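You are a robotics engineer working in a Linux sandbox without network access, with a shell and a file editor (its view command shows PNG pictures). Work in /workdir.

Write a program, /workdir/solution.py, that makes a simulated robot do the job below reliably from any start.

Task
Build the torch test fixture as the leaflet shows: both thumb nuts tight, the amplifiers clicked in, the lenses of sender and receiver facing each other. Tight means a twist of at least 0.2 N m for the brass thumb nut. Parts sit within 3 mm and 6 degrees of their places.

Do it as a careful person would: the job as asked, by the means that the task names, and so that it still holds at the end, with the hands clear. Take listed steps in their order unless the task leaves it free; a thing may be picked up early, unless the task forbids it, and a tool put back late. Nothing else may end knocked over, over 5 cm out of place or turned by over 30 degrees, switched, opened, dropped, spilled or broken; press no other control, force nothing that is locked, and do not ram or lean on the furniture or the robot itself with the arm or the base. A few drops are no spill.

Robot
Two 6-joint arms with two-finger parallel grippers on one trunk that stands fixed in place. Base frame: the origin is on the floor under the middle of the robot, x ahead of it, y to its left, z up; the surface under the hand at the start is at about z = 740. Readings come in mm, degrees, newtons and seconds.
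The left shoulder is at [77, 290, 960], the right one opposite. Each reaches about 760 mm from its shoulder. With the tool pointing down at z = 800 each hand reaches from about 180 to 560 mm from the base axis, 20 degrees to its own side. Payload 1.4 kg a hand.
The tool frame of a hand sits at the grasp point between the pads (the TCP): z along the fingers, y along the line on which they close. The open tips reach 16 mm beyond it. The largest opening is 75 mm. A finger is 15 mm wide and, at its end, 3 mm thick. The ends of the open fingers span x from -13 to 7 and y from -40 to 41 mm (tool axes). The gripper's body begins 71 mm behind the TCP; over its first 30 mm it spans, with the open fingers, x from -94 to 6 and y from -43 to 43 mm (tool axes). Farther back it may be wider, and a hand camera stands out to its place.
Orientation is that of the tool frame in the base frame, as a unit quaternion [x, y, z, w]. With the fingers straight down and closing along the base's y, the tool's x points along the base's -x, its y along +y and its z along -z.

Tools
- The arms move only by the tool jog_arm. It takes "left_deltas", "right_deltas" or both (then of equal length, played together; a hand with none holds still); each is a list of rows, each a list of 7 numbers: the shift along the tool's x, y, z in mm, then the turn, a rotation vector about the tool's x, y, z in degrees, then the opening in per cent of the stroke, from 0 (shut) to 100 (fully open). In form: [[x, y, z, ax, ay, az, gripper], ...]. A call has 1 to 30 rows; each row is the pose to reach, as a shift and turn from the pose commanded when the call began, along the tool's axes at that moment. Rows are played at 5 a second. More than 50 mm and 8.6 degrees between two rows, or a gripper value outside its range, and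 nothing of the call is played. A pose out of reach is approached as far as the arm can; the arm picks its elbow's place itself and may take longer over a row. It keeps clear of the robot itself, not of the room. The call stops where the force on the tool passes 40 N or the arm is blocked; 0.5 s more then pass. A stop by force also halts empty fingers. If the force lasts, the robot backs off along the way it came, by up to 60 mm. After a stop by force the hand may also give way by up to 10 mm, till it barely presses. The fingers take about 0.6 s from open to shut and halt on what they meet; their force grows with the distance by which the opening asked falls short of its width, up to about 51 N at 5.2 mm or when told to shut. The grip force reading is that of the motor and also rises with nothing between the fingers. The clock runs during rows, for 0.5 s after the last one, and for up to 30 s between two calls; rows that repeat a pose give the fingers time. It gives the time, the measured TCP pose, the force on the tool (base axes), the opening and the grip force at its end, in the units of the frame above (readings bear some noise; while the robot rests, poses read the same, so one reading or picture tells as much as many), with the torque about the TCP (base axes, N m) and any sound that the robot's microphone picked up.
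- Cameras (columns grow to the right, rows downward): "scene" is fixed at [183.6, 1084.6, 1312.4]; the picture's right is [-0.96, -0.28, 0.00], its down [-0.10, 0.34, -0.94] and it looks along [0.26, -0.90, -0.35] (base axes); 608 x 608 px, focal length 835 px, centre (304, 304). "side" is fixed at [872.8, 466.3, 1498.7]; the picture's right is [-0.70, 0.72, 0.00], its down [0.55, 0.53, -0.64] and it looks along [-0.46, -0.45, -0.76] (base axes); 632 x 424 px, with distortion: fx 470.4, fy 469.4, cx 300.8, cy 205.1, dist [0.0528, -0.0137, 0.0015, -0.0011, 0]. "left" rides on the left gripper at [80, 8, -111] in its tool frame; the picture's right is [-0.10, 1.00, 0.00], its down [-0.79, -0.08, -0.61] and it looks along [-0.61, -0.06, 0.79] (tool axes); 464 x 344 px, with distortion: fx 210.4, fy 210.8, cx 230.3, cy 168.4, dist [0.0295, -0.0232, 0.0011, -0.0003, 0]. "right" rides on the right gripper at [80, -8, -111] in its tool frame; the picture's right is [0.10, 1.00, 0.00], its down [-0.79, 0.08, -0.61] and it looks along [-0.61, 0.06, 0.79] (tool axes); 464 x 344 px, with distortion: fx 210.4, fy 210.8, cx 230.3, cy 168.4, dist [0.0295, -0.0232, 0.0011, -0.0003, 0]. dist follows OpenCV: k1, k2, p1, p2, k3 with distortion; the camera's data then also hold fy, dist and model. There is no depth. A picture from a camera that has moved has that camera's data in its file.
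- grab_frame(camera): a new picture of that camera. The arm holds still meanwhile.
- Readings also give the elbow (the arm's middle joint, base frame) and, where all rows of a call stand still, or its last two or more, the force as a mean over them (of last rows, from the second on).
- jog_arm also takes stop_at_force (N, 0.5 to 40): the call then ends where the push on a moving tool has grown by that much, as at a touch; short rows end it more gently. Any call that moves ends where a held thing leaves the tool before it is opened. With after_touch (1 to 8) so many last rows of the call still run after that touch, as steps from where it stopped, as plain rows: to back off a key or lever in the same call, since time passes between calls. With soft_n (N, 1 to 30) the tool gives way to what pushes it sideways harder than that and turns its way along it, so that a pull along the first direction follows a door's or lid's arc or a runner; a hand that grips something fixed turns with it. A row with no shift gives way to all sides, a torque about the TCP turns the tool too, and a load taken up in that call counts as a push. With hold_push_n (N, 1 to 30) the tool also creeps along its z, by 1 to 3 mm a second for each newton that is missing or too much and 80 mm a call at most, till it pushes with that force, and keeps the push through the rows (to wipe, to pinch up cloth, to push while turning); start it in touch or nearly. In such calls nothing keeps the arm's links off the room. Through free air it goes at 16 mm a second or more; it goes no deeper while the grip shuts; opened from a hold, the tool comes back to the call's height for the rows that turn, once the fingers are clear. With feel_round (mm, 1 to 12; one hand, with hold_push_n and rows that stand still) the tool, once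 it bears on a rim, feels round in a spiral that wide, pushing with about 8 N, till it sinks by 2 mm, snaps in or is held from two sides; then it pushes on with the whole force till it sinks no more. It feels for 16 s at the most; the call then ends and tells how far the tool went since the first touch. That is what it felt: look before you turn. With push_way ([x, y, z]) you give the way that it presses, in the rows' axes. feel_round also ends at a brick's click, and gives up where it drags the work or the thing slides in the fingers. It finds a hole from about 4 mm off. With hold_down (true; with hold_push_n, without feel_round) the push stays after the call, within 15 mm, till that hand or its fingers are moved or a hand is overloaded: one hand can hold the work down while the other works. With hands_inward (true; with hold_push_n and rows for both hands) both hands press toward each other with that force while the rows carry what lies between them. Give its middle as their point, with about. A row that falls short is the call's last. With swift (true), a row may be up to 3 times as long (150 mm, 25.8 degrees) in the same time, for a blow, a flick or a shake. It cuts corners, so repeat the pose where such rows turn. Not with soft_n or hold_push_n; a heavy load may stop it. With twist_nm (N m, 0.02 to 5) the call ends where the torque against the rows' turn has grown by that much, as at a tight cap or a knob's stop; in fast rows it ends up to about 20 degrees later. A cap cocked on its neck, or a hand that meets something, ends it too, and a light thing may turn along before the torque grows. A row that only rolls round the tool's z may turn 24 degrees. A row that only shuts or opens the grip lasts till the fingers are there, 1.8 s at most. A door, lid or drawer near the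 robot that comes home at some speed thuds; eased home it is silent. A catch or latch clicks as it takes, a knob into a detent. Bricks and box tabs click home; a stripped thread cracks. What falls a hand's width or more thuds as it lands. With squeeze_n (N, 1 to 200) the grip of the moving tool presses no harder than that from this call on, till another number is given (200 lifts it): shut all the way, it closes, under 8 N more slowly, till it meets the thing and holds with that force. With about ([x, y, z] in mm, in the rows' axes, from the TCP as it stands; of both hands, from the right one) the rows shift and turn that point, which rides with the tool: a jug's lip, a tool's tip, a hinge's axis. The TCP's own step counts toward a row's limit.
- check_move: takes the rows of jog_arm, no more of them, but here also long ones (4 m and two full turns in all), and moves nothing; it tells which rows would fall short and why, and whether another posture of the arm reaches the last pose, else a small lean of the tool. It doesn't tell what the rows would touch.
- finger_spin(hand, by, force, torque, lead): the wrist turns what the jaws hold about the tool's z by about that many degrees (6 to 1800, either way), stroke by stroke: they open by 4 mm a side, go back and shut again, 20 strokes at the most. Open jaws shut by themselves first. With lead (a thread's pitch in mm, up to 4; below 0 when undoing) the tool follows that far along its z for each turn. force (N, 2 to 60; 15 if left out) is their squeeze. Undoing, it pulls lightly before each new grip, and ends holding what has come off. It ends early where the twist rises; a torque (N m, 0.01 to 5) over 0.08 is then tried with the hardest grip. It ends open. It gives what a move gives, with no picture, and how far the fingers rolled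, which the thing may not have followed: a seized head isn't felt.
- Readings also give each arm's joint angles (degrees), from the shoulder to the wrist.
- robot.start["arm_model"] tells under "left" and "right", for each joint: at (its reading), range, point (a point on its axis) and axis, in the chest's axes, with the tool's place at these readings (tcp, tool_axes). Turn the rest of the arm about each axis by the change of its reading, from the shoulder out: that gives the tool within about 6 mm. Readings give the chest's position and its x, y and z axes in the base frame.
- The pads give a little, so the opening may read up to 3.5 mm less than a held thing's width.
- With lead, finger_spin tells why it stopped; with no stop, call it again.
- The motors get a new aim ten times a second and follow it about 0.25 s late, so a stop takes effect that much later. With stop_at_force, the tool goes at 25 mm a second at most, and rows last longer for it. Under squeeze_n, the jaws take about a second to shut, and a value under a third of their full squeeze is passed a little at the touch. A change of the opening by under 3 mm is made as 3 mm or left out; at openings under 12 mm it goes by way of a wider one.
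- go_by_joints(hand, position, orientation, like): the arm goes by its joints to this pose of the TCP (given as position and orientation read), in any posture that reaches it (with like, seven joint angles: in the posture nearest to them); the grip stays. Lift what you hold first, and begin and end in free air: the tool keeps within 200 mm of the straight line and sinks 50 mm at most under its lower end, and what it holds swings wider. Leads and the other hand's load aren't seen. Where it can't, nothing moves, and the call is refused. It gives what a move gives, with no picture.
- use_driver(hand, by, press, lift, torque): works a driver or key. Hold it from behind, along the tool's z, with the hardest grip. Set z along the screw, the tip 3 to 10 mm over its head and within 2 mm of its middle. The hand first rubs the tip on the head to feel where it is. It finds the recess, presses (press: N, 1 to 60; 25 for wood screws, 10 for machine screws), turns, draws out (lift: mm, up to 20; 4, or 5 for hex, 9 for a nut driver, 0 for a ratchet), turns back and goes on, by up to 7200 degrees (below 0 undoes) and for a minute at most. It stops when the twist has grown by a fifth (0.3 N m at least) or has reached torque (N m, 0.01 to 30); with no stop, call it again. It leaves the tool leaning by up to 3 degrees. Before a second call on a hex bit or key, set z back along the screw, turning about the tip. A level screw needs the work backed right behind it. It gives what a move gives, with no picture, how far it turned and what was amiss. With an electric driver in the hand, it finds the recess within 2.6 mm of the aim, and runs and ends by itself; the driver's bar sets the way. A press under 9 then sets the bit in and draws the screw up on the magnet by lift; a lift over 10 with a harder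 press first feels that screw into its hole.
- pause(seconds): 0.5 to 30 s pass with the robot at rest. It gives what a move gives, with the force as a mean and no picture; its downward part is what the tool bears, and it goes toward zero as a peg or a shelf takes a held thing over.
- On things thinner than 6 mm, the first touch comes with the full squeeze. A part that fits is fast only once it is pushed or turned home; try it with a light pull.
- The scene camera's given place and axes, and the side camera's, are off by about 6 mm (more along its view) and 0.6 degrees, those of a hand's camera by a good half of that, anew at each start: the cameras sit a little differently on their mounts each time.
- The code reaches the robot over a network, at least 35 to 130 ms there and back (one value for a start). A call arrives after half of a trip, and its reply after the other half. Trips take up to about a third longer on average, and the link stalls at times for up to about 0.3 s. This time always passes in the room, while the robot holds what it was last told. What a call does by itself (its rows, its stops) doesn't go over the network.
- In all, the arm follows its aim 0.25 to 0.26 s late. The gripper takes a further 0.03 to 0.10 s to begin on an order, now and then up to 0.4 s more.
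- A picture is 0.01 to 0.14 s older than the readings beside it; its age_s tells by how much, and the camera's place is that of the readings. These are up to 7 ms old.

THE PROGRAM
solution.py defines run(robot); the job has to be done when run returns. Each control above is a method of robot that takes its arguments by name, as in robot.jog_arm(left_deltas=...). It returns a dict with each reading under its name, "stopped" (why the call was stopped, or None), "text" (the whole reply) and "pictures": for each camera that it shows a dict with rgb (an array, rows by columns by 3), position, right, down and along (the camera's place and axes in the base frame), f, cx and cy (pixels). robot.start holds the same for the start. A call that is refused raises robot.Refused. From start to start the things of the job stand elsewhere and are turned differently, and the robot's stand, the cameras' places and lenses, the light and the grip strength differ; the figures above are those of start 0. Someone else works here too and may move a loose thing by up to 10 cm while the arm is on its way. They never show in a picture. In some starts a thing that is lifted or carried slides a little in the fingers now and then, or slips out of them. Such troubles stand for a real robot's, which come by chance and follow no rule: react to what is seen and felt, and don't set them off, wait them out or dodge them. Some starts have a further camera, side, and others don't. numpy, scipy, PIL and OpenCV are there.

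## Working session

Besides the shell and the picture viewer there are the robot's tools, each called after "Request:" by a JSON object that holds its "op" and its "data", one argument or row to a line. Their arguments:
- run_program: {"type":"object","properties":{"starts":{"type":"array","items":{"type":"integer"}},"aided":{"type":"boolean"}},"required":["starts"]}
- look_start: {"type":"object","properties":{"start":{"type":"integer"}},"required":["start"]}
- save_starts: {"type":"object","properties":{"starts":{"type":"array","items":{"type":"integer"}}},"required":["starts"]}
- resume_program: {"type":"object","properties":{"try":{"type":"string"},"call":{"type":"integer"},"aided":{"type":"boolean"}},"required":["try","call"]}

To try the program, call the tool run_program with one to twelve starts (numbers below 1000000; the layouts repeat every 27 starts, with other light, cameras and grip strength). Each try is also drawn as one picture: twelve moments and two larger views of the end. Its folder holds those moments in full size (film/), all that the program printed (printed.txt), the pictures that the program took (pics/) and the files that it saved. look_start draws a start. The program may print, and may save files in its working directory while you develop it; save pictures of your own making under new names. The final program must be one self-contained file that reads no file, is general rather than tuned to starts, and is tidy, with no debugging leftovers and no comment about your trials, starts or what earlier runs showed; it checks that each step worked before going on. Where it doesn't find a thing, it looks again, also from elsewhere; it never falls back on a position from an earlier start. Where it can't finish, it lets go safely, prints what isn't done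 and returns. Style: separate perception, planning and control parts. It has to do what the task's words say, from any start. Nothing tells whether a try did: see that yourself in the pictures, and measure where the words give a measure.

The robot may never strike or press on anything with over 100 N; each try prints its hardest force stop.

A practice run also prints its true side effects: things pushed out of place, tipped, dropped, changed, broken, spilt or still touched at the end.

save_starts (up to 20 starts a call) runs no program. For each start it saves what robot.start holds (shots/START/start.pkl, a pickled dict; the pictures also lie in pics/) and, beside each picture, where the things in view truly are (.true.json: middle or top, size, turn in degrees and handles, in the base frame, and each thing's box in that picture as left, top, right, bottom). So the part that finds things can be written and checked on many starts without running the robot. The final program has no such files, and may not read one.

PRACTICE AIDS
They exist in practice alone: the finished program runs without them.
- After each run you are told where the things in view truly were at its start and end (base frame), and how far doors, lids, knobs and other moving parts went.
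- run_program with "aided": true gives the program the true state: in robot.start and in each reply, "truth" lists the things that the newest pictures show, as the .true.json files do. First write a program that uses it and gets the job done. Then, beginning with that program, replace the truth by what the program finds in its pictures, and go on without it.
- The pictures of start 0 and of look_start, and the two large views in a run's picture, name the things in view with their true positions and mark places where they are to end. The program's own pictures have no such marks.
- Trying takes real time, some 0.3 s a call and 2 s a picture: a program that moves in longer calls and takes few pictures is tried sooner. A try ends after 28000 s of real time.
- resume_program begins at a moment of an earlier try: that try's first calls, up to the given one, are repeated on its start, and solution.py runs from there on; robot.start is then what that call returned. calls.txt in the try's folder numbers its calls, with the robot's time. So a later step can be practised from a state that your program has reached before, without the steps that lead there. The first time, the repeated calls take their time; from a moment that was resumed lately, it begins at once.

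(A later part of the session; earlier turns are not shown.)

Request:
{"op": "run_program", "data": {
  "starts": [81,82,83,84,85,86,87,88,89,90,91,92],
  "aided": true
}}

```text
start 81: the simulator could not run this start; take another

start 82: the program ran to its end; ended at 3189 s after 1713 calls; force stops 0; side effects: none; picture: runs/020_start82/film.png
truly, at the start (base frame, mm): buffer middle [544.0, 213.0, 750.0], turned 93.0 degrees; buffer middle [347.0, 180.0, 750.0], turned 179.0 degrees; buffer middle [535.0, 123.0, 758.0], turned -2.0 degrees; nest plate middle [410.0, -90.0, 764.0], turned -90.0 degrees; barrel holder middle [601.0, 184.0, 784.0], turned -107.0 degrees; head nest middle [410.0, 53.0, 762.0], turned -90.0 degrees; setting gauge middle [470.0, -361.0, 794.0], turned -13.0 degrees; acrylic post middle [683.0, -294.0, 749.0], turned 87.0 degrees; beam sender middle [355.0, -377.0, 757.0], turned 42.0 degrees; acrylic post middle [689.0, -323.0, 749.0], turned 97.0 degrees; beam receiver middle [345.0, -67.0, 757.0], turned 46.0 degrees; brass thumb nut middle [649.0, 33.0, 750.0], turned 105.0 degrees; brass thumb nut middle [468.0, 159.0, 757.0], turned -164.0 degrees; fibre amplifier middle [554.0, -342.0, 755.0], turned -101.0 degrees; fibre amplifier middle [345.0, -295.0, 752.0], turned 172.0 degrees; teal work t-shirt middle [483.0, 407.0, 770.0], its own corners (two of the hem, then the upper outer ends) [[423.0, 406.0, 741.0], [500.0, 469.0, 746.0], [555.0, 505.0, 741.0], [382.0, 445.0, 741.0]], the middle of its top edge [572.0, 503.0, 745.0], 19% lying open
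truly, at the end (base frame, mm): buffer middle [559.0, -125.0, 772.0], turned 153.0 degrees; buffer middle [559.0, 25.0, 772.0], turned -132.0 degrees; buffer middle [593.0, 25.0, 772.0], turned 9.0 degrees; nest plate middle [576.0, -51.0, 786.0], turned -90.0 degrees; barrel holder middle [585.0, -26.0, 819.0], turned -131.0 degrees; head nest middle [576.0, -79.0, 792.0], turned -98.0 degrees; setting gauge middle [540.0, -16.0, 809.0], turned -21.0 degrees; acrylic post middle [594.0, -190.0, 795.0], turned -90.0 degrees; beam sender middle [531.0, -190.0, 829.0], turned -90.0 degrees; acrylic post middle [528.0, -190.0, 795.0], turned 0.0 degrees; beam receiver middle [591.0, -190.0, 829.0], turned 91.0 degrees; brass thumb nut middle [594.0, -125.0, 799.0], turned 14.0 degrees; brass thumb nut middle [560.0, 25.0, 799.0], turned 149.0 degrees; fibre amplifier middle [519.0, -5.0, 776.0], turned 90.0 degrees; fibre amplifier middle [519.0, -75.0, 776.0], turned 90.0 degrees; teal work t-shirt middle [483.0, 407.0, 770.0], its own corners (two of the hem, then the upper outer ends) [[423.0, 406.0, 741.0], [500.0, 469.0, 746.0], [555.0, 505.0, 741.0], [382.0, 445.0, 741.0]], the middle of its top edge [572.0, 503.0, 745.0], 19% lying open
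Trying again: the brass thumb nut looks different each time
Trying again: stopped in row 28 (right hand): the arm was blocked; the commanded pose is now the measured one
Trying again: the setting gauge does not sit in its place
Trying again: the barrel holder does not sit in its place
Trying again: the barrel holder is nowhere to be seen
Trying again: the barrel holder is nowhere to be seen
Trying again: the barrel holder is nowhere to be seen
Trying again: the barrel holder is nowhere to be seen
Trying again: the barrel holder is nowhere to be seen
The fixture is built.

start 83: the program ran to its end; ended at 2120 s after 1057 calls; force stops 1, the hardest at 47 N; side effects: none; picture: runs/020_start83/film.png
truly, at the start (base frame, mm): buffer middle [245.0, 6.0, 750.0], turned -133.0 degrees; buffer middle [371.0, -120.0, 758.0], turned 108.0 degrees; buffer middle [252.0, -79.0, 750.0], turned -70.0 degrees; buffer middle [448.0, 93.0, 758.0], turned -89.0 degrees; nest plate middle [310.0, -90.0, 764.0], turned -90.0 degrees; barrel holder middle [618.0, 167.0, 761.0], turned -90.0 degrees; head nest middle [354.0, 50.0, 762.0], turned -93.0 degrees; setting gauge middle [338.0, -282.0, 794.0], turned 2.0 degrees; acrylic post middle [376.0, -184.0, 781.0], turned 91.0 degrees; beam sender middle [418.0, -277.0, 761.0], turned 96.0 degrees; acrylic post middle [289.0, -319.0, 781.0], turned -111.0 degrees; beam receiver middle [435.0, -393.0, 758.0], turned 13.0 degrees; brass thumb nut middle [561.0, -135.0, 753.0], turned 83.0 degrees; brass thumb nut middle [400.0, 210.0, 753.0], turned 11.0 degrees; fibre amplifier middle [558.0, -264.0, 751.0], turned -76.0 degrees; fibre amplifier middle [247.0, -276.0, 751.0], turned 98.0 degrees
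truly, at the end (base frame, mm): buffer middle [458.0, 26.0, 772.0], turned 107.0 degrees; buffer middle [458.0, -125.0, 772.0], turned 74.0 degrees; buffer middle [492.0, -125.0, 772.0], turned -127.0 degrees; buffer middle [492.0, 26.0, 772.0], turned -95.0 degrees; nest plate middle [475.0, -50.0, 786.0], turned -90.0 degrees; barrel holder middle [475.0, -23.0, 814.0], turned -167.0 degrees; head nest middle [475.0, -79.0, 792.0], turned -24.0 degrees; setting gauge middle [474.0, -23.0, 841.0], turned 38.0 degrees; acrylic post middle [376.0, -184.0, 781.0], turned 91.0 degrees; beam sender middle [417.0, -277.0, 761.0], turned 96.0 degrees; acrylic post middle [289.0, -319.0, 781.0], turned -111.0 degrees; beam receiver middle [436.0, -394.0, 758.0], turned 12.0 degrees; brass thumb nut middle [458.0, 25.0, 799.0], turned 44.0 degrees; brass thumb nut middle [493.0, -125.0, 799.0], turned -46.0 degrees; fibre amplifier middle [418.0, -75.0, 776.0], turned 90.0 degrees; fibre amplifier middle [243.0, -274.0, 747.0], turned 86.0 degrees
Trying again: the arm did not arrive
Trying again: stopped in row 5 (right hand): the force on the tool passed its limit at 47 N (the readings are from after the stop); the commanded pose is now the measured one
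Trying again: the arm did not arrive
Trying again: no hand can get hold of the fibre amplifier
Trying again: the arm did not arrive
Trying again: no hand can get hold of the fibre amplifier
Trying again: no hand can get hold of the fibre amplifier
Trying again: no hand can get hold of the fibre amplifier
Trying again: the barrel holder did not stay where it was put down
Trying again: the setting gauge does not sit in its place
Trying again: the setting gauge does not sit in its place
Trying again: the setting gauge does not sit in its place
CAP

start 84: the program ran to its end; ended at 2518 s after 1331 calls; force stops 0; side effects: none; picture: runs/020_start84/film.png
truly, at the start (base frame, mm): buffer middle [603.0, -27.0, 750.0], turned 107.0 degrees; buffer middle [394.0, 215.0, 758.0], turned 89.0 degrees; buffer middle [433.0, 143.0, 758.0], turned -59.0 degrees; buffer middle [298.0, 167.0, 750.0], turned -47.0 degrees; nest plate middle [360.0, -40.0, 764.0], turned -90.0 degrees; barrel holder middle [575.0, 224.0, 784.0], turned 92.0 degrees; head nest middle [312.0, 102.0, 762.0], turned 28.0 degrees; setting gauge middle [325.0, -179.0, 794.0], turned -21.0 degrees; acrylic post middle [576.0, -328.0, 781.0], turned 140.0 degrees; beam sender middle [387.0, -326.0, 761.0], turned -3.0 degrees; acrylic post middle [427.0, -282.0, 781.0], turned 28.0 degrees; beam receiver middle [533.0, -262.0, 761.0], turned 0.0 degrees; brass thumb nut middle [404.0, 98.0, 757.0], turned -169.0 degrees; brass thumb nut middle [502.0, 242.0, 757.0], turned -121.0 degrees; fibre amplifier middle [304.0, -272.0, 754.0], turned -163.0 degrees; fibre amplifier middle [487.0, -306.0, 755.0], turned 156.0 degrees
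truly, at the end (base frame, mm): buffer middle [543.0, 76.0, 772.0], turned 83.0 degrees; buffer middle [509.0, 75.0, 772.0], turned -169.0 degrees; buffer middle [509.0, -75.0, 772.0], turned -40.0 degrees; nest plate middle [527.0, 0.0, 786.0], turned -90.0 degrees; barrel holder middle [528.0, 28.0, 814.0], turned 31.0 degrees; head nest middle [527.0, -27.0, 792.0], turned 66.0 degrees; setting gauge middle [528.0, 28.0, 841.0], turned 8.0 degrees; acrylic post middle [478.0, -140.0, 795.0], turned -180.0 degrees; beam sender middle [481.0, -139.0, 829.0], turned -90.0 degrees; acrylic post middle [544.0, -140.0, 795.0], turned 1.0 degrees; beam receiver middle [540.0, -140.0, 829.0], turned 91.0 degrees; brass thumb nut middle [509.0, 75.0, 799.0], turned 148.0 degrees; brass thumb nut middle [544.0, -75.0, 799.0], turned 180.0 degrees; fibre amplifier middle [468.0, 45.0, 776.0], turned 90.0 degrees; fibre amplifier middle [469.0, -25.0, 776.0], turned 91.0 degrees; teal work t-shirt middle [433.0, 457.0, 770.0], its own corners (two of the hem, then the upper outer ends) [[373.0, 456.0, 741.0], [450.0, 519.0, 746.0], [505.0, 555.0, 741.0], [332.0, 495.0, 741.0]], the middle of its top edge [522.0, 553.0, 745.0], 19% lying open
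Trying again: the fibre amplifier does not go in
Trying again: the setting gauge does not sit in its place
Trying again: the setting gauge does not sit in its place
Trying again: the setting gauge does not sit in its place
Trying again: the setting gauge does not sit in its place
The fixture is built.

start 85: the simulator could not run this start; take another

start 86: the program did not end by itself; ended at 917 s after 524 calls; force stops 0; side effects: fx board is still touched; picture: runs/020_start86/film.png
truly, at the start (base frame, mm): buffer middle [313.0, 143.0, 758.0], turned -109.0 degrees; buffer middle [214.0, 239.0, 758.0], turned -99.0 degrees; buffer middle [348.0, 222.0, 758.0], turned -124.0 degrees; buffer middle [310.0, 183.0, 758.0], turned -102.0 degrees; nest plate middle [260.0, 10.0, 764.0], turned -90.0 degrees; barrel holder middle [412.0, 246.0, 784.0], turned -69.0 degrees; head nest middle [224.0, 155.0, 762.0], turned 146.0 degrees; setting gauge middle [227.0, -240.0, 794.0], turned -35.0 degrees; acrylic post middle [485.0, -185.0, 781.0], turned 57.0 degrees; beam sender middle [219.0, -119.0, 761.0], turned 110.0 degrees; acrylic post middle [374.0, -189.0, 781.0], turned 66.0 degrees; beam receiver middle [395.0, -274.0, 761.0], turned -10.0 degrees; brass thumb nut middle [499.0, -18.0, 750.0], turned -7.0 degrees; brass thumb nut middle [532.0, 288.0, 749.0], turned -134.0 degrees; fibre amplifier middle [319.0, -115.0, 755.0], turned 124.0 degrees; fibre amplifier middle [322.0, 41.0, 755.0], turned -88.0 degrees
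truly, at the end (base frame, mm): buffer middle [443.0, 126.0, 772.0], turned -79.0 degrees; buffer middle [409.0, 126.0, 772.0], turned -78.0 degrees; buffer middle [443.0, -24.0, 772.0], turned -171.0 degrees; buffer middle [409.0, -24.0, 772.0], turned -123.0 degrees; nest plate middle [426.0, 50.0, 786.0], turned -90.0 degrees; barrel holder middle [412.0, 246.0, 784.0], turned -69.0 degrees; head nest middle [224.0, 155.0, 762.0], turned 146.0 degrees; setting gauge middle [227.0, -240.0, 794.0], turned -35.0 degrees; acrylic post middle [485.0, -185.0, 781.0], turned 57.0 degrees; beam sender middle [219.0, -119.0, 761.0], turned 110.0 degrees; acrylic post middle [374.0, -189.0, 781.0], turned 66.0 degrees; beam receiver middle [395.0, -273.0, 761.0], turned -10.0 degrees; brass thumb nut middle [409.0, 125.0, 799.0], turned -73.0 degrees; brass thumb nut middle [532.0, 288.0, 749.0], turned -134.0 degrees; fibre amplifier middle [298.0, 130.0, 755.0], turned 169.0 degrees; fibre amplifier middle [368.0, 25.0, 776.0], turned 90.0 degrees
Trying again: no hand can get hold of the brass thumb nut
Trying again: no hand can get hold of the brass thumb nut
Trying again: no hand can get hold of the brass thumb nut
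Trying again: no hand can get hold of the brass thumb nut
Trying again: no hand can get hold of the brass thumb nut
Trying again: no hand can get hold of the brass thumb nut

start 87: the program ran to its end; ended at 439 s after 264 calls; force stops 0; side effects: none; picture: runs/020_start87/film.png
truly, at the start (base frame, mm): buffer middle [194.0, 351.0, 747.0], turned 90.0 degrees; buffer middle [196.0, 197.0, 750.0], turned -128.0 degrees; buffer middle [411.0, 271.0, 758.0], turned 139.0 degrees; buffer middle [462.0, 394.0, 758.0], turned 115.0 degrees; nest plate middle [260.0, 110.0, 764.0], turned -90.0 degrees; barrel holder middle [285.0, 251.0, 784.0], turned 145.0 degrees; head nest middle [212.0, 272.0, 762.0], turned 109.0 degrees; setting gauge middle [536.0, -6.0, 756.0], turned 90.0 degrees; acrylic post middle [342.0, -64.0, 781.0], turned -143.0 degrees; beam sender middle [189.0, -123.0, 756.0], turned -80.0 degrees; acrylic post middle [547.0, 158.0, 749.0], turned 126.0 degrees; beam receiver middle [323.0, 35.0, 761.0], turned 34.0 degrees; brass thumb nut middle [489.0, 313.0, 757.0], turned 18.0 degrees; brass thumb nut middle [403.0, 416.0, 753.0], turned -4.0 degrees; fibre amplifier middle [421.0, -110.0, 755.0], turned -97.0 degrees; fibre amplifier middle [372.0, -145.0, 755.0], turned -135.0 degrees
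truly, at the end (base frame, mm): buffer middle [409.0, 225.0, 772.0], turned 173.0 degrees; buffer middle [442.0, 225.0, 772.0], turned 62.0 degrees; buffer middle [409.0, 75.0, 772.0], turned 96.0 degrees; nest plate middle [260.0, 110.0, 764.0], turned -90.0 degrees; barrel holder middle [285.0, 251.0, 784.0], turned 145.0 degrees; head nest middle [193.0, 238.0, 754.0], turned 44.0 degrees; setting gauge middle [536.0, -6.0, 756.0], turned 90.0 degrees; acrylic post middle [342.0, -64.0, 781.0], turned -143.0 degrees; beam sender middle [189.0, -123.0, 756.0], turned -80.0 degrees; acrylic post middle [547.0, 158.0, 749.0], turned 126.0 degrees; beam receiver middle [323.0, 35.0, 761.0], turned 34.0 degrees; brass thumb nut middle [489.0, 313.0, 757.0], turned 18.0 degrees; brass thumb nut middle [403.0, 416.0, 753.0], turned -4.0 degrees; fibre amplifier middle [421.0, -110.0, 755.0], turned -97.0 degrees; fibre amplifier middle [372.0, -145.0, 755.0], turned -135.0 degrees; fixture kit board middle [350.0, 110.0, 750.0], turned -90.0 degrees
Trying again: refused: it found no way there; nothing moved
Trying again: refused: it found no way there; nothing moved
Trying again: refused: it found no way there; nothing moved
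Trying again: the fingers do not get down to the part
Trying again: the fingers do not get down to the part
Trying again: refused: it found no way there; nothing moved
Trying again: refused: it found no way there; nothing moved
Trying again: the arm did not arrive
Trying again: refused: it found no way there; nothing moved
Trying again: refused: it found no way there; nothing moved
Trying again: refused: it found no way there; nothing moved
Trying again: refused: it found no way there; nothing moved
CAP

start 88: the program ran to its end; ended at 3294 s after 1650 calls; force stops 1, the hardest at 40 N; side effects: none; picture: runs/020_start88/film.png
truly, at the start (base frame, mm): buffer middle [416.0, -138.0, 758.0], turned 132.0 degrees; buffer middle [314.0, 172.0, 758.0], turned -63.0 degrees; buffer middle [439.0, 112.0, 758.0], turned -55.0 degrees; buffer middle [604.0, 189.0, 750.0], turned 124.0 degrees; nest plate middle [360.0, -90.0, 764.0], turned -90.0 degrees; barrel holder middle [498.0, 121.0, 784.0], turned 29.0 degrees; head nest middle [321.0, 58.0, 762.0], turned 44.0 degrees; setting gauge middle [652.0, -148.0, 777.0], turned -115.0 degrees; acrylic post middle [339.0, -356.0, 781.0], turned -74.0 degrees; beam sender middle [509.0, -290.0, 761.0], turned 28.0 degrees; acrylic post middle [310.0, -394.0, 773.0], turned -106.0 degrees; beam receiver middle [619.0, -308.0, 752.0], turned 8.0 degrees; brass thumb nut middle [301.0, -46.0, 750.0], turned -168.0 degrees; brass thumb nut middle [415.0, 199.0, 757.0], turned -17.0 degrees; fibre amplifier middle [391.0, -392.0, 752.0], turned 157.0 degrees; fibre amplifier middle [301.0, -301.0, 753.0], turned 64.0 degrees
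truly, at the end (base frame, mm): buffer middle [509.0, -125.0, 772.0], turned -145.0 degrees; buffer middle [509.0, 25.0, 772.0], turned -71.0 degrees; buffer middle [544.0, 25.0, 772.0], turned -50.0 degrees; nest plate middle [527.0, -50.0, 786.0], turned -90.0 degrees; barrel holder middle [526.0, -22.0, 814.0], turned -5.0 degrees; head nest middle [527.0, -78.0, 792.0], turned 74.0 degrees; setting gauge middle [526.0, -22.0, 841.0], turned -173.0 degrees; acrylic post middle [543.0, -191.0, 795.0], turned -90.0 degrees; beam sender middle [480.0, -190.0, 829.0], turned -90.0 degrees; acrylic post middle [477.0, -190.0, 795.0], turned -90.0 degrees; beam receiver middle [633.0, -224.0, 752.0], turned 8.0 degrees; brass thumb nut middle [543.0, -125.0, 799.0], turned -117.0 degrees; brass thumb nut middle [510.0, 25.0, 799.0], turned -95.0 degrees; fibre amplifier middle [468.0, -75.0, 776.0], turned 90.0 degrees; fibre amplifier middle [469.0, -5.0, 776.0], turned 90.0 degrees; fixture base middle [510.0, -90.0, 776.0], turned -90.0 degrees
Trying again: stopped in row 12 (right hand): the force on the tool passed its limit at 40 N (the readings are from after the stop); the commanded pose is now the measured one
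Trying again: the setting gauge is nowhere to be seen
Trying again: no hand can get hold of the beam receiver
Trying again: no hand can get hold of the beam receiver
Trying again: no hand can get hold of the beam receiver
Trying again: no hand can get hold of the beam receiver
Trying again: no hand can get hold of the beam receiver
Trying again: no hand can get hold of the beam receiver
Trying again: the setting gauge does not sit in its place
Trying again: the setting gauge does not sit in its place
Trying again: the setting gauge does not sit in its place
Trying again: the setting gauge does not sit in its place
CAP

start 89: the simulator could not run this start; take another

start 90: the simulator could not run this start; take another

start 91: the program ran to its end; ended at 2383 s after 1222 calls; force stops 0; side effects: none; picture: runs/020_start91/film.png
truly, at the start (base frame, mm): buffer middle [499.0, 245.0, 758.0], turned -125.0 degrees; buffer middle [342.0, 80.0, 747.0], turned -99.0 degrees; buffer middle [610.0, 128.0, 758.0], turned 11.0 degrees; buffer middle [390.0, 176.0, 758.0], turned 57.0 degrees; nest plate middle [410.0, -40.0, 764.0], turned -90.0 degrees; barrel holder middle [443.0, 234.0, 784.0], turned -115.0 degrees; head nest middle [431.0, 111.0, 762.0], turned 154.0 degrees; setting gauge middle [547.0, -325.0, 794.0], turned -10.0 degrees; acrylic post middle [428.0, -317.0, 781.0], turned 81.0 degrees; beam sender middle [568.0, -217.0, 761.0], turned 17.0 degrees; acrylic post middle [365.0, -283.0, 781.0], turned 117.0 degrees; beam receiver middle [384.0, -234.0, 761.0], turned -167.0 degrees; brass thumb nut middle [653.0, 246.0, 749.0], turned 111.0 degrees; brass thumb nut middle [552.0, 130.0, 757.0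], turned 53.0 degrees; fibre amplifier middle [375.0, -343.0, 752.0], turned -144.0 degrees; fibre amplifier middle [464.0, -222.0, 755.0], turned 65.0 degrees
truly, at the end (base frame, mm): buffer middle [559.0, 75.0, 772.0], turned -174.0 degrees; buffer middle [593.0, 75.0, 772.0], turned 10.0 degrees; buffer middle [559.0, -75.0, 772.0], turned 35.0 degrees; nest plate middle [577.0, 0.0, 786.0], turned -90.0 degrees; barrel holder middle [576.0, 28.0, 814.0], turned -130.0 degrees; head nest middle [576.0, -28.0, 792.0], turned 142.0 degrees; setting gauge middle [576.0, 27.0, 841.0], turned 16.0 degrees; acrylic post middle [593.0, -140.0, 795.0], turned 90.0 degrees; beam sender middle [531.0, -140.0, 829.0], turned -89.0 degrees; acrylic post middle [528.0, -140.0, 795.0], turned 90.0 degrees; beam receiver middle [590.0, -140.0, 829.0], turned 91.0 degrees; brass thumb nut middle [593.0, -75.0, 799.0], turned 56.0 degrees; brass thumb nut middle [559.0, 75.0, 799.0], turned 13.0 degrees; fibre amplifier middle [518.0, 45.0, 776.0], turned 90.0 degrees; fibre amplifier middle [518.0, -25.0, 776.0], turned 90.0 degrees
Trying again: the fingers do not get down to the part
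The fixture is built.

start 92: the program ran to its end; ended at 2944 s after 1490 calls; force stops 0; side effects: none; picture: runs/020_start92/film.png
truly, at the start (base frame, mm): buffer middle [356.0, 292.0, 758.0], turned 25.0 degrees; buffer middle [370.0, 143.0, 758.0], turned 15.0 degrees; buffer middle [530.0, 234.0, 758.0], turned -143.0 degrees; buffer middle [418.0, 336.0, 758.0], turned -122.0 degrees; nest plate middle [310.0, 60.0, 764.0], turned -90.0 degrees; barrel holder middle [503.0, 327.0, 784.0], turned 96.0 degrees; head nest middle [249.0, -77.0, 758.0], turned -169.0 degrees; setting gauge middle [436.0, -135.0, 794.0], turned 129.0 degrees; acrylic post middle [247.0, -157.0, 773.0], turned -4.0 degrees; beam sender middle [562.0, -136.0, 753.0], turned -103.0 degrees; acrylic post middle [386.0, -168.0, 781.0], turned -124.0 degrees; beam receiver middle [243.0, -8.0, 757.0], turned 147.0 degrees; brass thumb nut middle [246.0, 272.0, 749.0], turned -58.0 degrees; brass thumb nut middle [466.0, 267.0, 757.0], turned 116.0 degrees; fibre amplifier middle [524.0, -218.0, 755.0], turned 62.0 degrees; fibre amplifier middle [320.0, -246.0, 752.0], turned 131.0 degrees
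truly, at the end (base frame, mm): buffer middle [459.0, 25.0, 772.0], turned -8.0 degrees; buffer middle [493.0, 176.0, 772.0], turned 21.0 degrees; buffer middle [494.0, 26.0, 772.0], turned -161.0 degrees; buffer middle [459.0, 176.0, 772.0], turned -128.0 degrees; nest plate middle [476.0, 100.0, 786.0], turned -90.0 degrees; barrel holder middle [476.0, 128.0, 814.0], turned 55.0 degrees; head nest middle [476.0, 72.0, 792.0], turned -57.0 degrees; setting gauge middle [476.0, 129.0, 841.0], turned 157.0 degrees; acrylic post middle [427.0, -40.0, 795.0], turned -90.0 degrees; beam sender middle [562.0, -136.0, 753.0], turned -103.0 degrees; acrylic post middle [493.0, -40.0, 795.0], turned 180.0 degrees; beam receiver middle [490.0, -40.0, 829.0], turned 90.0 degrees; brass thumb nut middle [494.0, 25.0, 799.0], turned -11.0 degrees; brass thumb nut middle [460.0, 175.0, 799.0], turned 107.0 degrees; fibre amplifier middle [419.0, 146.0, 776.0], turned 90.0 degrees; fibre amplifier middle [419.0, 76.0, 776.0], turned 90.0 degrees
Trying again: the fibre amplifier does not go in
Trying again: the fibre amplifier does not go in
Trying again: no hand can get hold of the beam sender
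Trying again: no hand can get hold of the beam sender
Trying again: no hand can get hold of the beam sender
Trying again: no hand can get hold of the beam sender
Trying again: no hand can get hold of the beam sender
Trying again: no hand can get hold of the beam sender
Trying again: the setting gauge does not sit in its place
Trying again: the setting gauge does not sit in its place
Trying again: the setting gauge does not sit in its place
Trying again: the setting gauge does not sit in its place
CAP
```

```bash
cd /workdir; awk 'NR%5==1' /tmp/mon.log | cut -c1-170; for s in 82 83 84 86 87 88 91 92; do echo -n "$s: "; grep -E "SET UP|END" runs/020_start$s/log.txt | tr '\n' ' '; tail -1 runs/020_start$s/log.txt | cut -c1-100; done; ls runs/020_start81 runs/020_start85
```

```text
08:16:18 338 3646 0.07 0.5/15/python3.13 0.3/14/process_api 0.0/5/bash 0.0/4/mon.sh 0.0/3/ps 0.0/3/awk 
08:21:18 317 3666 0.03 0.5/15/python3.13 0.3/13/process_api 0.0/5/bash 0.0/4/mon.sh 0.0/3/ps 0.0/3/awk 
08:26:18 2031 1953 3.57 21.0/255/python3.13 15.6/197/python3.13 14.9/196/python3.13 15.4/196/python3.13 13.8/180/python3.13 14.0/175/python3.13 
08:31:19 2687 1297 14.96 15.3/290/python3.13 16.0/274/python3.13 16.0/254/python3.13 16.6/252/python3.13 15.1/244/python3.13 15.4/225/python3.13 
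08:36:19 3523 461 0.79 11.6/351/python3.13 10.6/337/python3.13 10.9/332/python3.13 12.3/315/python3.13 10.3/305/python3.13 10.8/303/python3.13 
08:41:20 3880 104 0.21 7.5/363/python3.13 8.3/359/python3.13 9.0/354/python3.13 7.9/352/python3.13 9.2/348/python3.13 9.6/348/python3.13 
08:47:40 3749 235 8.77 8.2/388/python3.13 7.9/362/python3.13 6.6/356/python3.13 6.5/354/python3.13 6.2/349/python3.13 7.0/328/python3.13 
08:52:40 3835 149 1.01 7.9/423/python3.13 5.4/393/python3.13 6.4/384/python3.13 7.1/368/python3.13 6.3/366/python3.13 6.8/356/python3.13 
09:03:45 2463 1521 1.78 7.0/384/python3.13 6.0/382/python3.13 6.9/360/python3.13 6.4/356/python3.13 5.8/342/python3.13 6.0/327/python3.13 
09:08:45 2622 1362 0.16 6.9/437/python3.13 5.8/382/python3.13 6.0/381/python3.13 5.9/371/python3.13 6.2/360/python3.13 5.7/342/python3.13 
09:13:45 2382 1602 1.01 5.5/486/python3.13 5.6/426/python3.13 5.9/406/python3.13 5.8/389/python3.13 5.7/360/python3.13 0.6/21/process_api 
09:18:45 2277 1707 1.21 5.7/506/python3.13 6.1/479/python3.13 5.8/442/python3.13 5.5/429/python3.13 0.6/20/process_api 0.7/13/python3.13 
09:23:45 1797 2187 0.28 6.3/506/python3.13 6.0/505/python3.13 6.0/447/python3.13 0.6/18/process_api 0.7/13/python3.13 0.3/7/python3.13 
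09:28:45 499 3484 0.50 0.6/14/process_api 0.7/13/python3.13 0.0/3/ps 0.0/3/awk 0.1/2/mon.sh 0.0/2/mon.sh 
82: SET UP 152.9 (scene side) | wall 349 cpu 55 rob 58 pic 16/21 END 3189.4 calls 1713 | wall 3687 cpu 225 rob 2810 pic 343/466 END 3189.4 calls 1713 | wall 3687 cpu 225 rob 2810 pic 343/466
83: SET UP 113.9 (scene side) | wall 339 cpu 56 rob 46 pic 13/19 END 2119.5 calls 1057 | wall 2683 cpu 185 rob 2065 pic 245/271 END 2119.5 calls 1057 | wall 2683 cpu 185 rob 2065 pic 245/271
84: SET UP 114.6 (scene side) | wall 325 cpu 54 rob 45 pic 15/19 END 2518.2 calls 1331 | wall 3238 cpu 189 rob 2599 pic 263/353 END 2518.2 calls 1331 | wall 3238 cpu 189 rob 2599 pic 263/353
86: SET UP 147.6 (scene side) | wall 354 cpu 54 rob 58 pic 16/20  pick left [-113 120 755] cost 5.06 tilt 40 w 40
87: SET UP 215.7 (scene side) | wall 420 cpu 69 rob 91 pic 18/27 END 438.5 calls 264 | wall 639 cpu 85 rob 254 pic 51/72 END 438.5 calls 264 | wall 639 cpu 85 rob 254 pic 51/72
88: SET UP 523.6 (scene side) | wall 586 cpu 76 rob 231 pic 49/74 END 3293.4 calls 1650 | wall 3634 cpu 231 rob 2470 pic 739/443 END 3293.4 calls 1650 | wall 3634 cpu 231 rob 2470 pic 739/443
91: SET UP 156.6 (scene side) | wall 304 cpu 53 rob 59 pic 16/21 END 2382.6 calls 1222 | wall 3101 cpu 178 rob 2503 pic 249/320 END 2382.6 calls 1222 | wall 3101 cpu 178 rob 2503 pic 249/320
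92: SET UP 156.3 (scene side) | wall 373 cpu 59 rob 62 pic 14/20 END 2943.9 calls 1490 | wall 3642 cpu 220 rob 2912 pic 301/384 END 2943.9 calls 1490 | wall 3642 cpu 220 rob 2912 pic 301/384
runs/020_start81:
case_001_survey.pkl
case_002_sight_nut.pkl
case_003_sight_nut.pkl
case_004_sight_nut.pkl
case_005_sight_hold.pkl
case_006_sight_post.pkl
case_007_sight_post.pkl
case_008_sight_post.pkl
case_009_sight_buff.pkl
case_010_held_buff.pkl
case_011_held_buff.pkl
case_012_sight_buff.pkl
case_013_sight_buff.pkl
case_014_held_buff.pkl
case_015_held_buff.pkl
case_016_sight_buff.pkl
case_017_sight_buff.pkl
case_018_held_buff.pkl
case_019_held_buff.pkl
case_020_sight_buff.pkl
case_021_sight_buff.pkl
case_022_held_buff.pkl
case_023_held_buff.pkl
case_024_sight_buff.pkl
case_025_sight_plat.pkl
case_026_held_plat.pkl
case_027_held_plat.pkl
case_028_sight_plat.pkl
case_029_sight_nut.pkl
case_030_held_nut.pkl
case_031_held_nut.pkl
case_032_sight_nut.pkl
case_033_sight_nut.pkl
case_034_sight_nut.pkl
case_035_sight_nut.pkl
case_036_held_nut.pkl
case_037_held_nut.pkl
case_038_sight_nut.pkl
case_039_sight_nut.pkl
case_040_sight_nut.pkl
log.txt
pics
printed.txt
solution.py

runs/020_start85:
case_001_survey.pkl
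case_002_sight_buff.pkl
case_003_sight_buff.pkl
case_004_sight_buff.pkl
case_005_sight_buff.pkl
case_006_held_buff.pkl
case_007_held_buff.pkl
case_008_sight_buff.pkl
case_009_sight_buff.pkl
case_010_sight_buff.pkl
case_011_sight_buff.pkl
case_012_held_buff.pkl
case_013_held_buff.pkl
case_014_sight_buff.pkl
case_015_sight_buff.pkl
case_016_held_buff.pkl
case_017_held_buff.pkl
case_018_sight_buff.pkl
case_019_sight_buff.pkl
case_020_held_buff.pkl
case_021_held_buff.pkl
case_022_sight_buff.pkl
case_023_sight_buff.pkl
case_024_held_buff.pkl
case_025_held_buff.pkl
case_026_sight_buff.pkl
case_027_sight_buff.pkl
case_028_held_buff.pkl
case_029_held_buff.pkl
case_030_sight_buff.pkl
case_031_sight_buff.pkl
case_032_held_buff.pkl
case_033_held_buff.pkl
case_034_sight_buff.pkl
case_035_sight_plat.pkl
case_036_held_plat.pkl
case_037_held_plat.pkl
case_038_sight_plat.pkl
case_039_sight_nut.pkl
case_040_held_nut.pkl
case_041_held_nut.pkl
case_042_sight_nut.pkl
case_043_sight_nut.pkl
case_044_sight_nut.pkl
case_045_sight_nut.pkl
case_046_sight_nut.pkl
case_047_held_nut.pkl
case_048_held_nut.pkl
case_049_sight_nut.pkl
case_050_sight_nut.pkl
case_051_sight_nut.pkl
case_052_sight_nut.pkl
log.txt
pics
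printed.txt
solution.py
```

```bash
cd /workdir && ls && wc -l src/*.py && cat dev/lg.sh && cat dev/mk.sh
```

```text
__pycache__
bak
dev
pics
runs
shots
solution.py
src
start0
tab.py
v
    11 src/0_head.py
   243 src/a_geometry.py
   169 src/b_things.py
   196 src/c_arm.py
   293 src/d_vision.py
   256 src/e_find.py
   223 src/f_eyes.py
   290 src/g_plan.py
   199 src/h_control.py
   164 src/i_workplace.py
   278 src/j_skills.py
   104 src/k_job.py
  2426 total
#!/bin/bash
sed 's/np.True_/1/g; s/np.False_/0/g; s/np.float64//g; s/array//g; s/  */ /g; s/\[ /[/g; s/ \]/]/g; s/ {}//; s/999999*[0-9]//g; s/000000*[0-9]//g' "$@"
#!/bin/bash
# mk.sh file... : solution.py = src + extra dev files
cd /workdir; for f in src/*.py "$@"; do cat $f; echo; echo; done | sed -e :a -e '/^\n*$/{$d;N;ba' -e '}' > solution.py; python3 -m py_compile solution.py && wc -l solution.py
```

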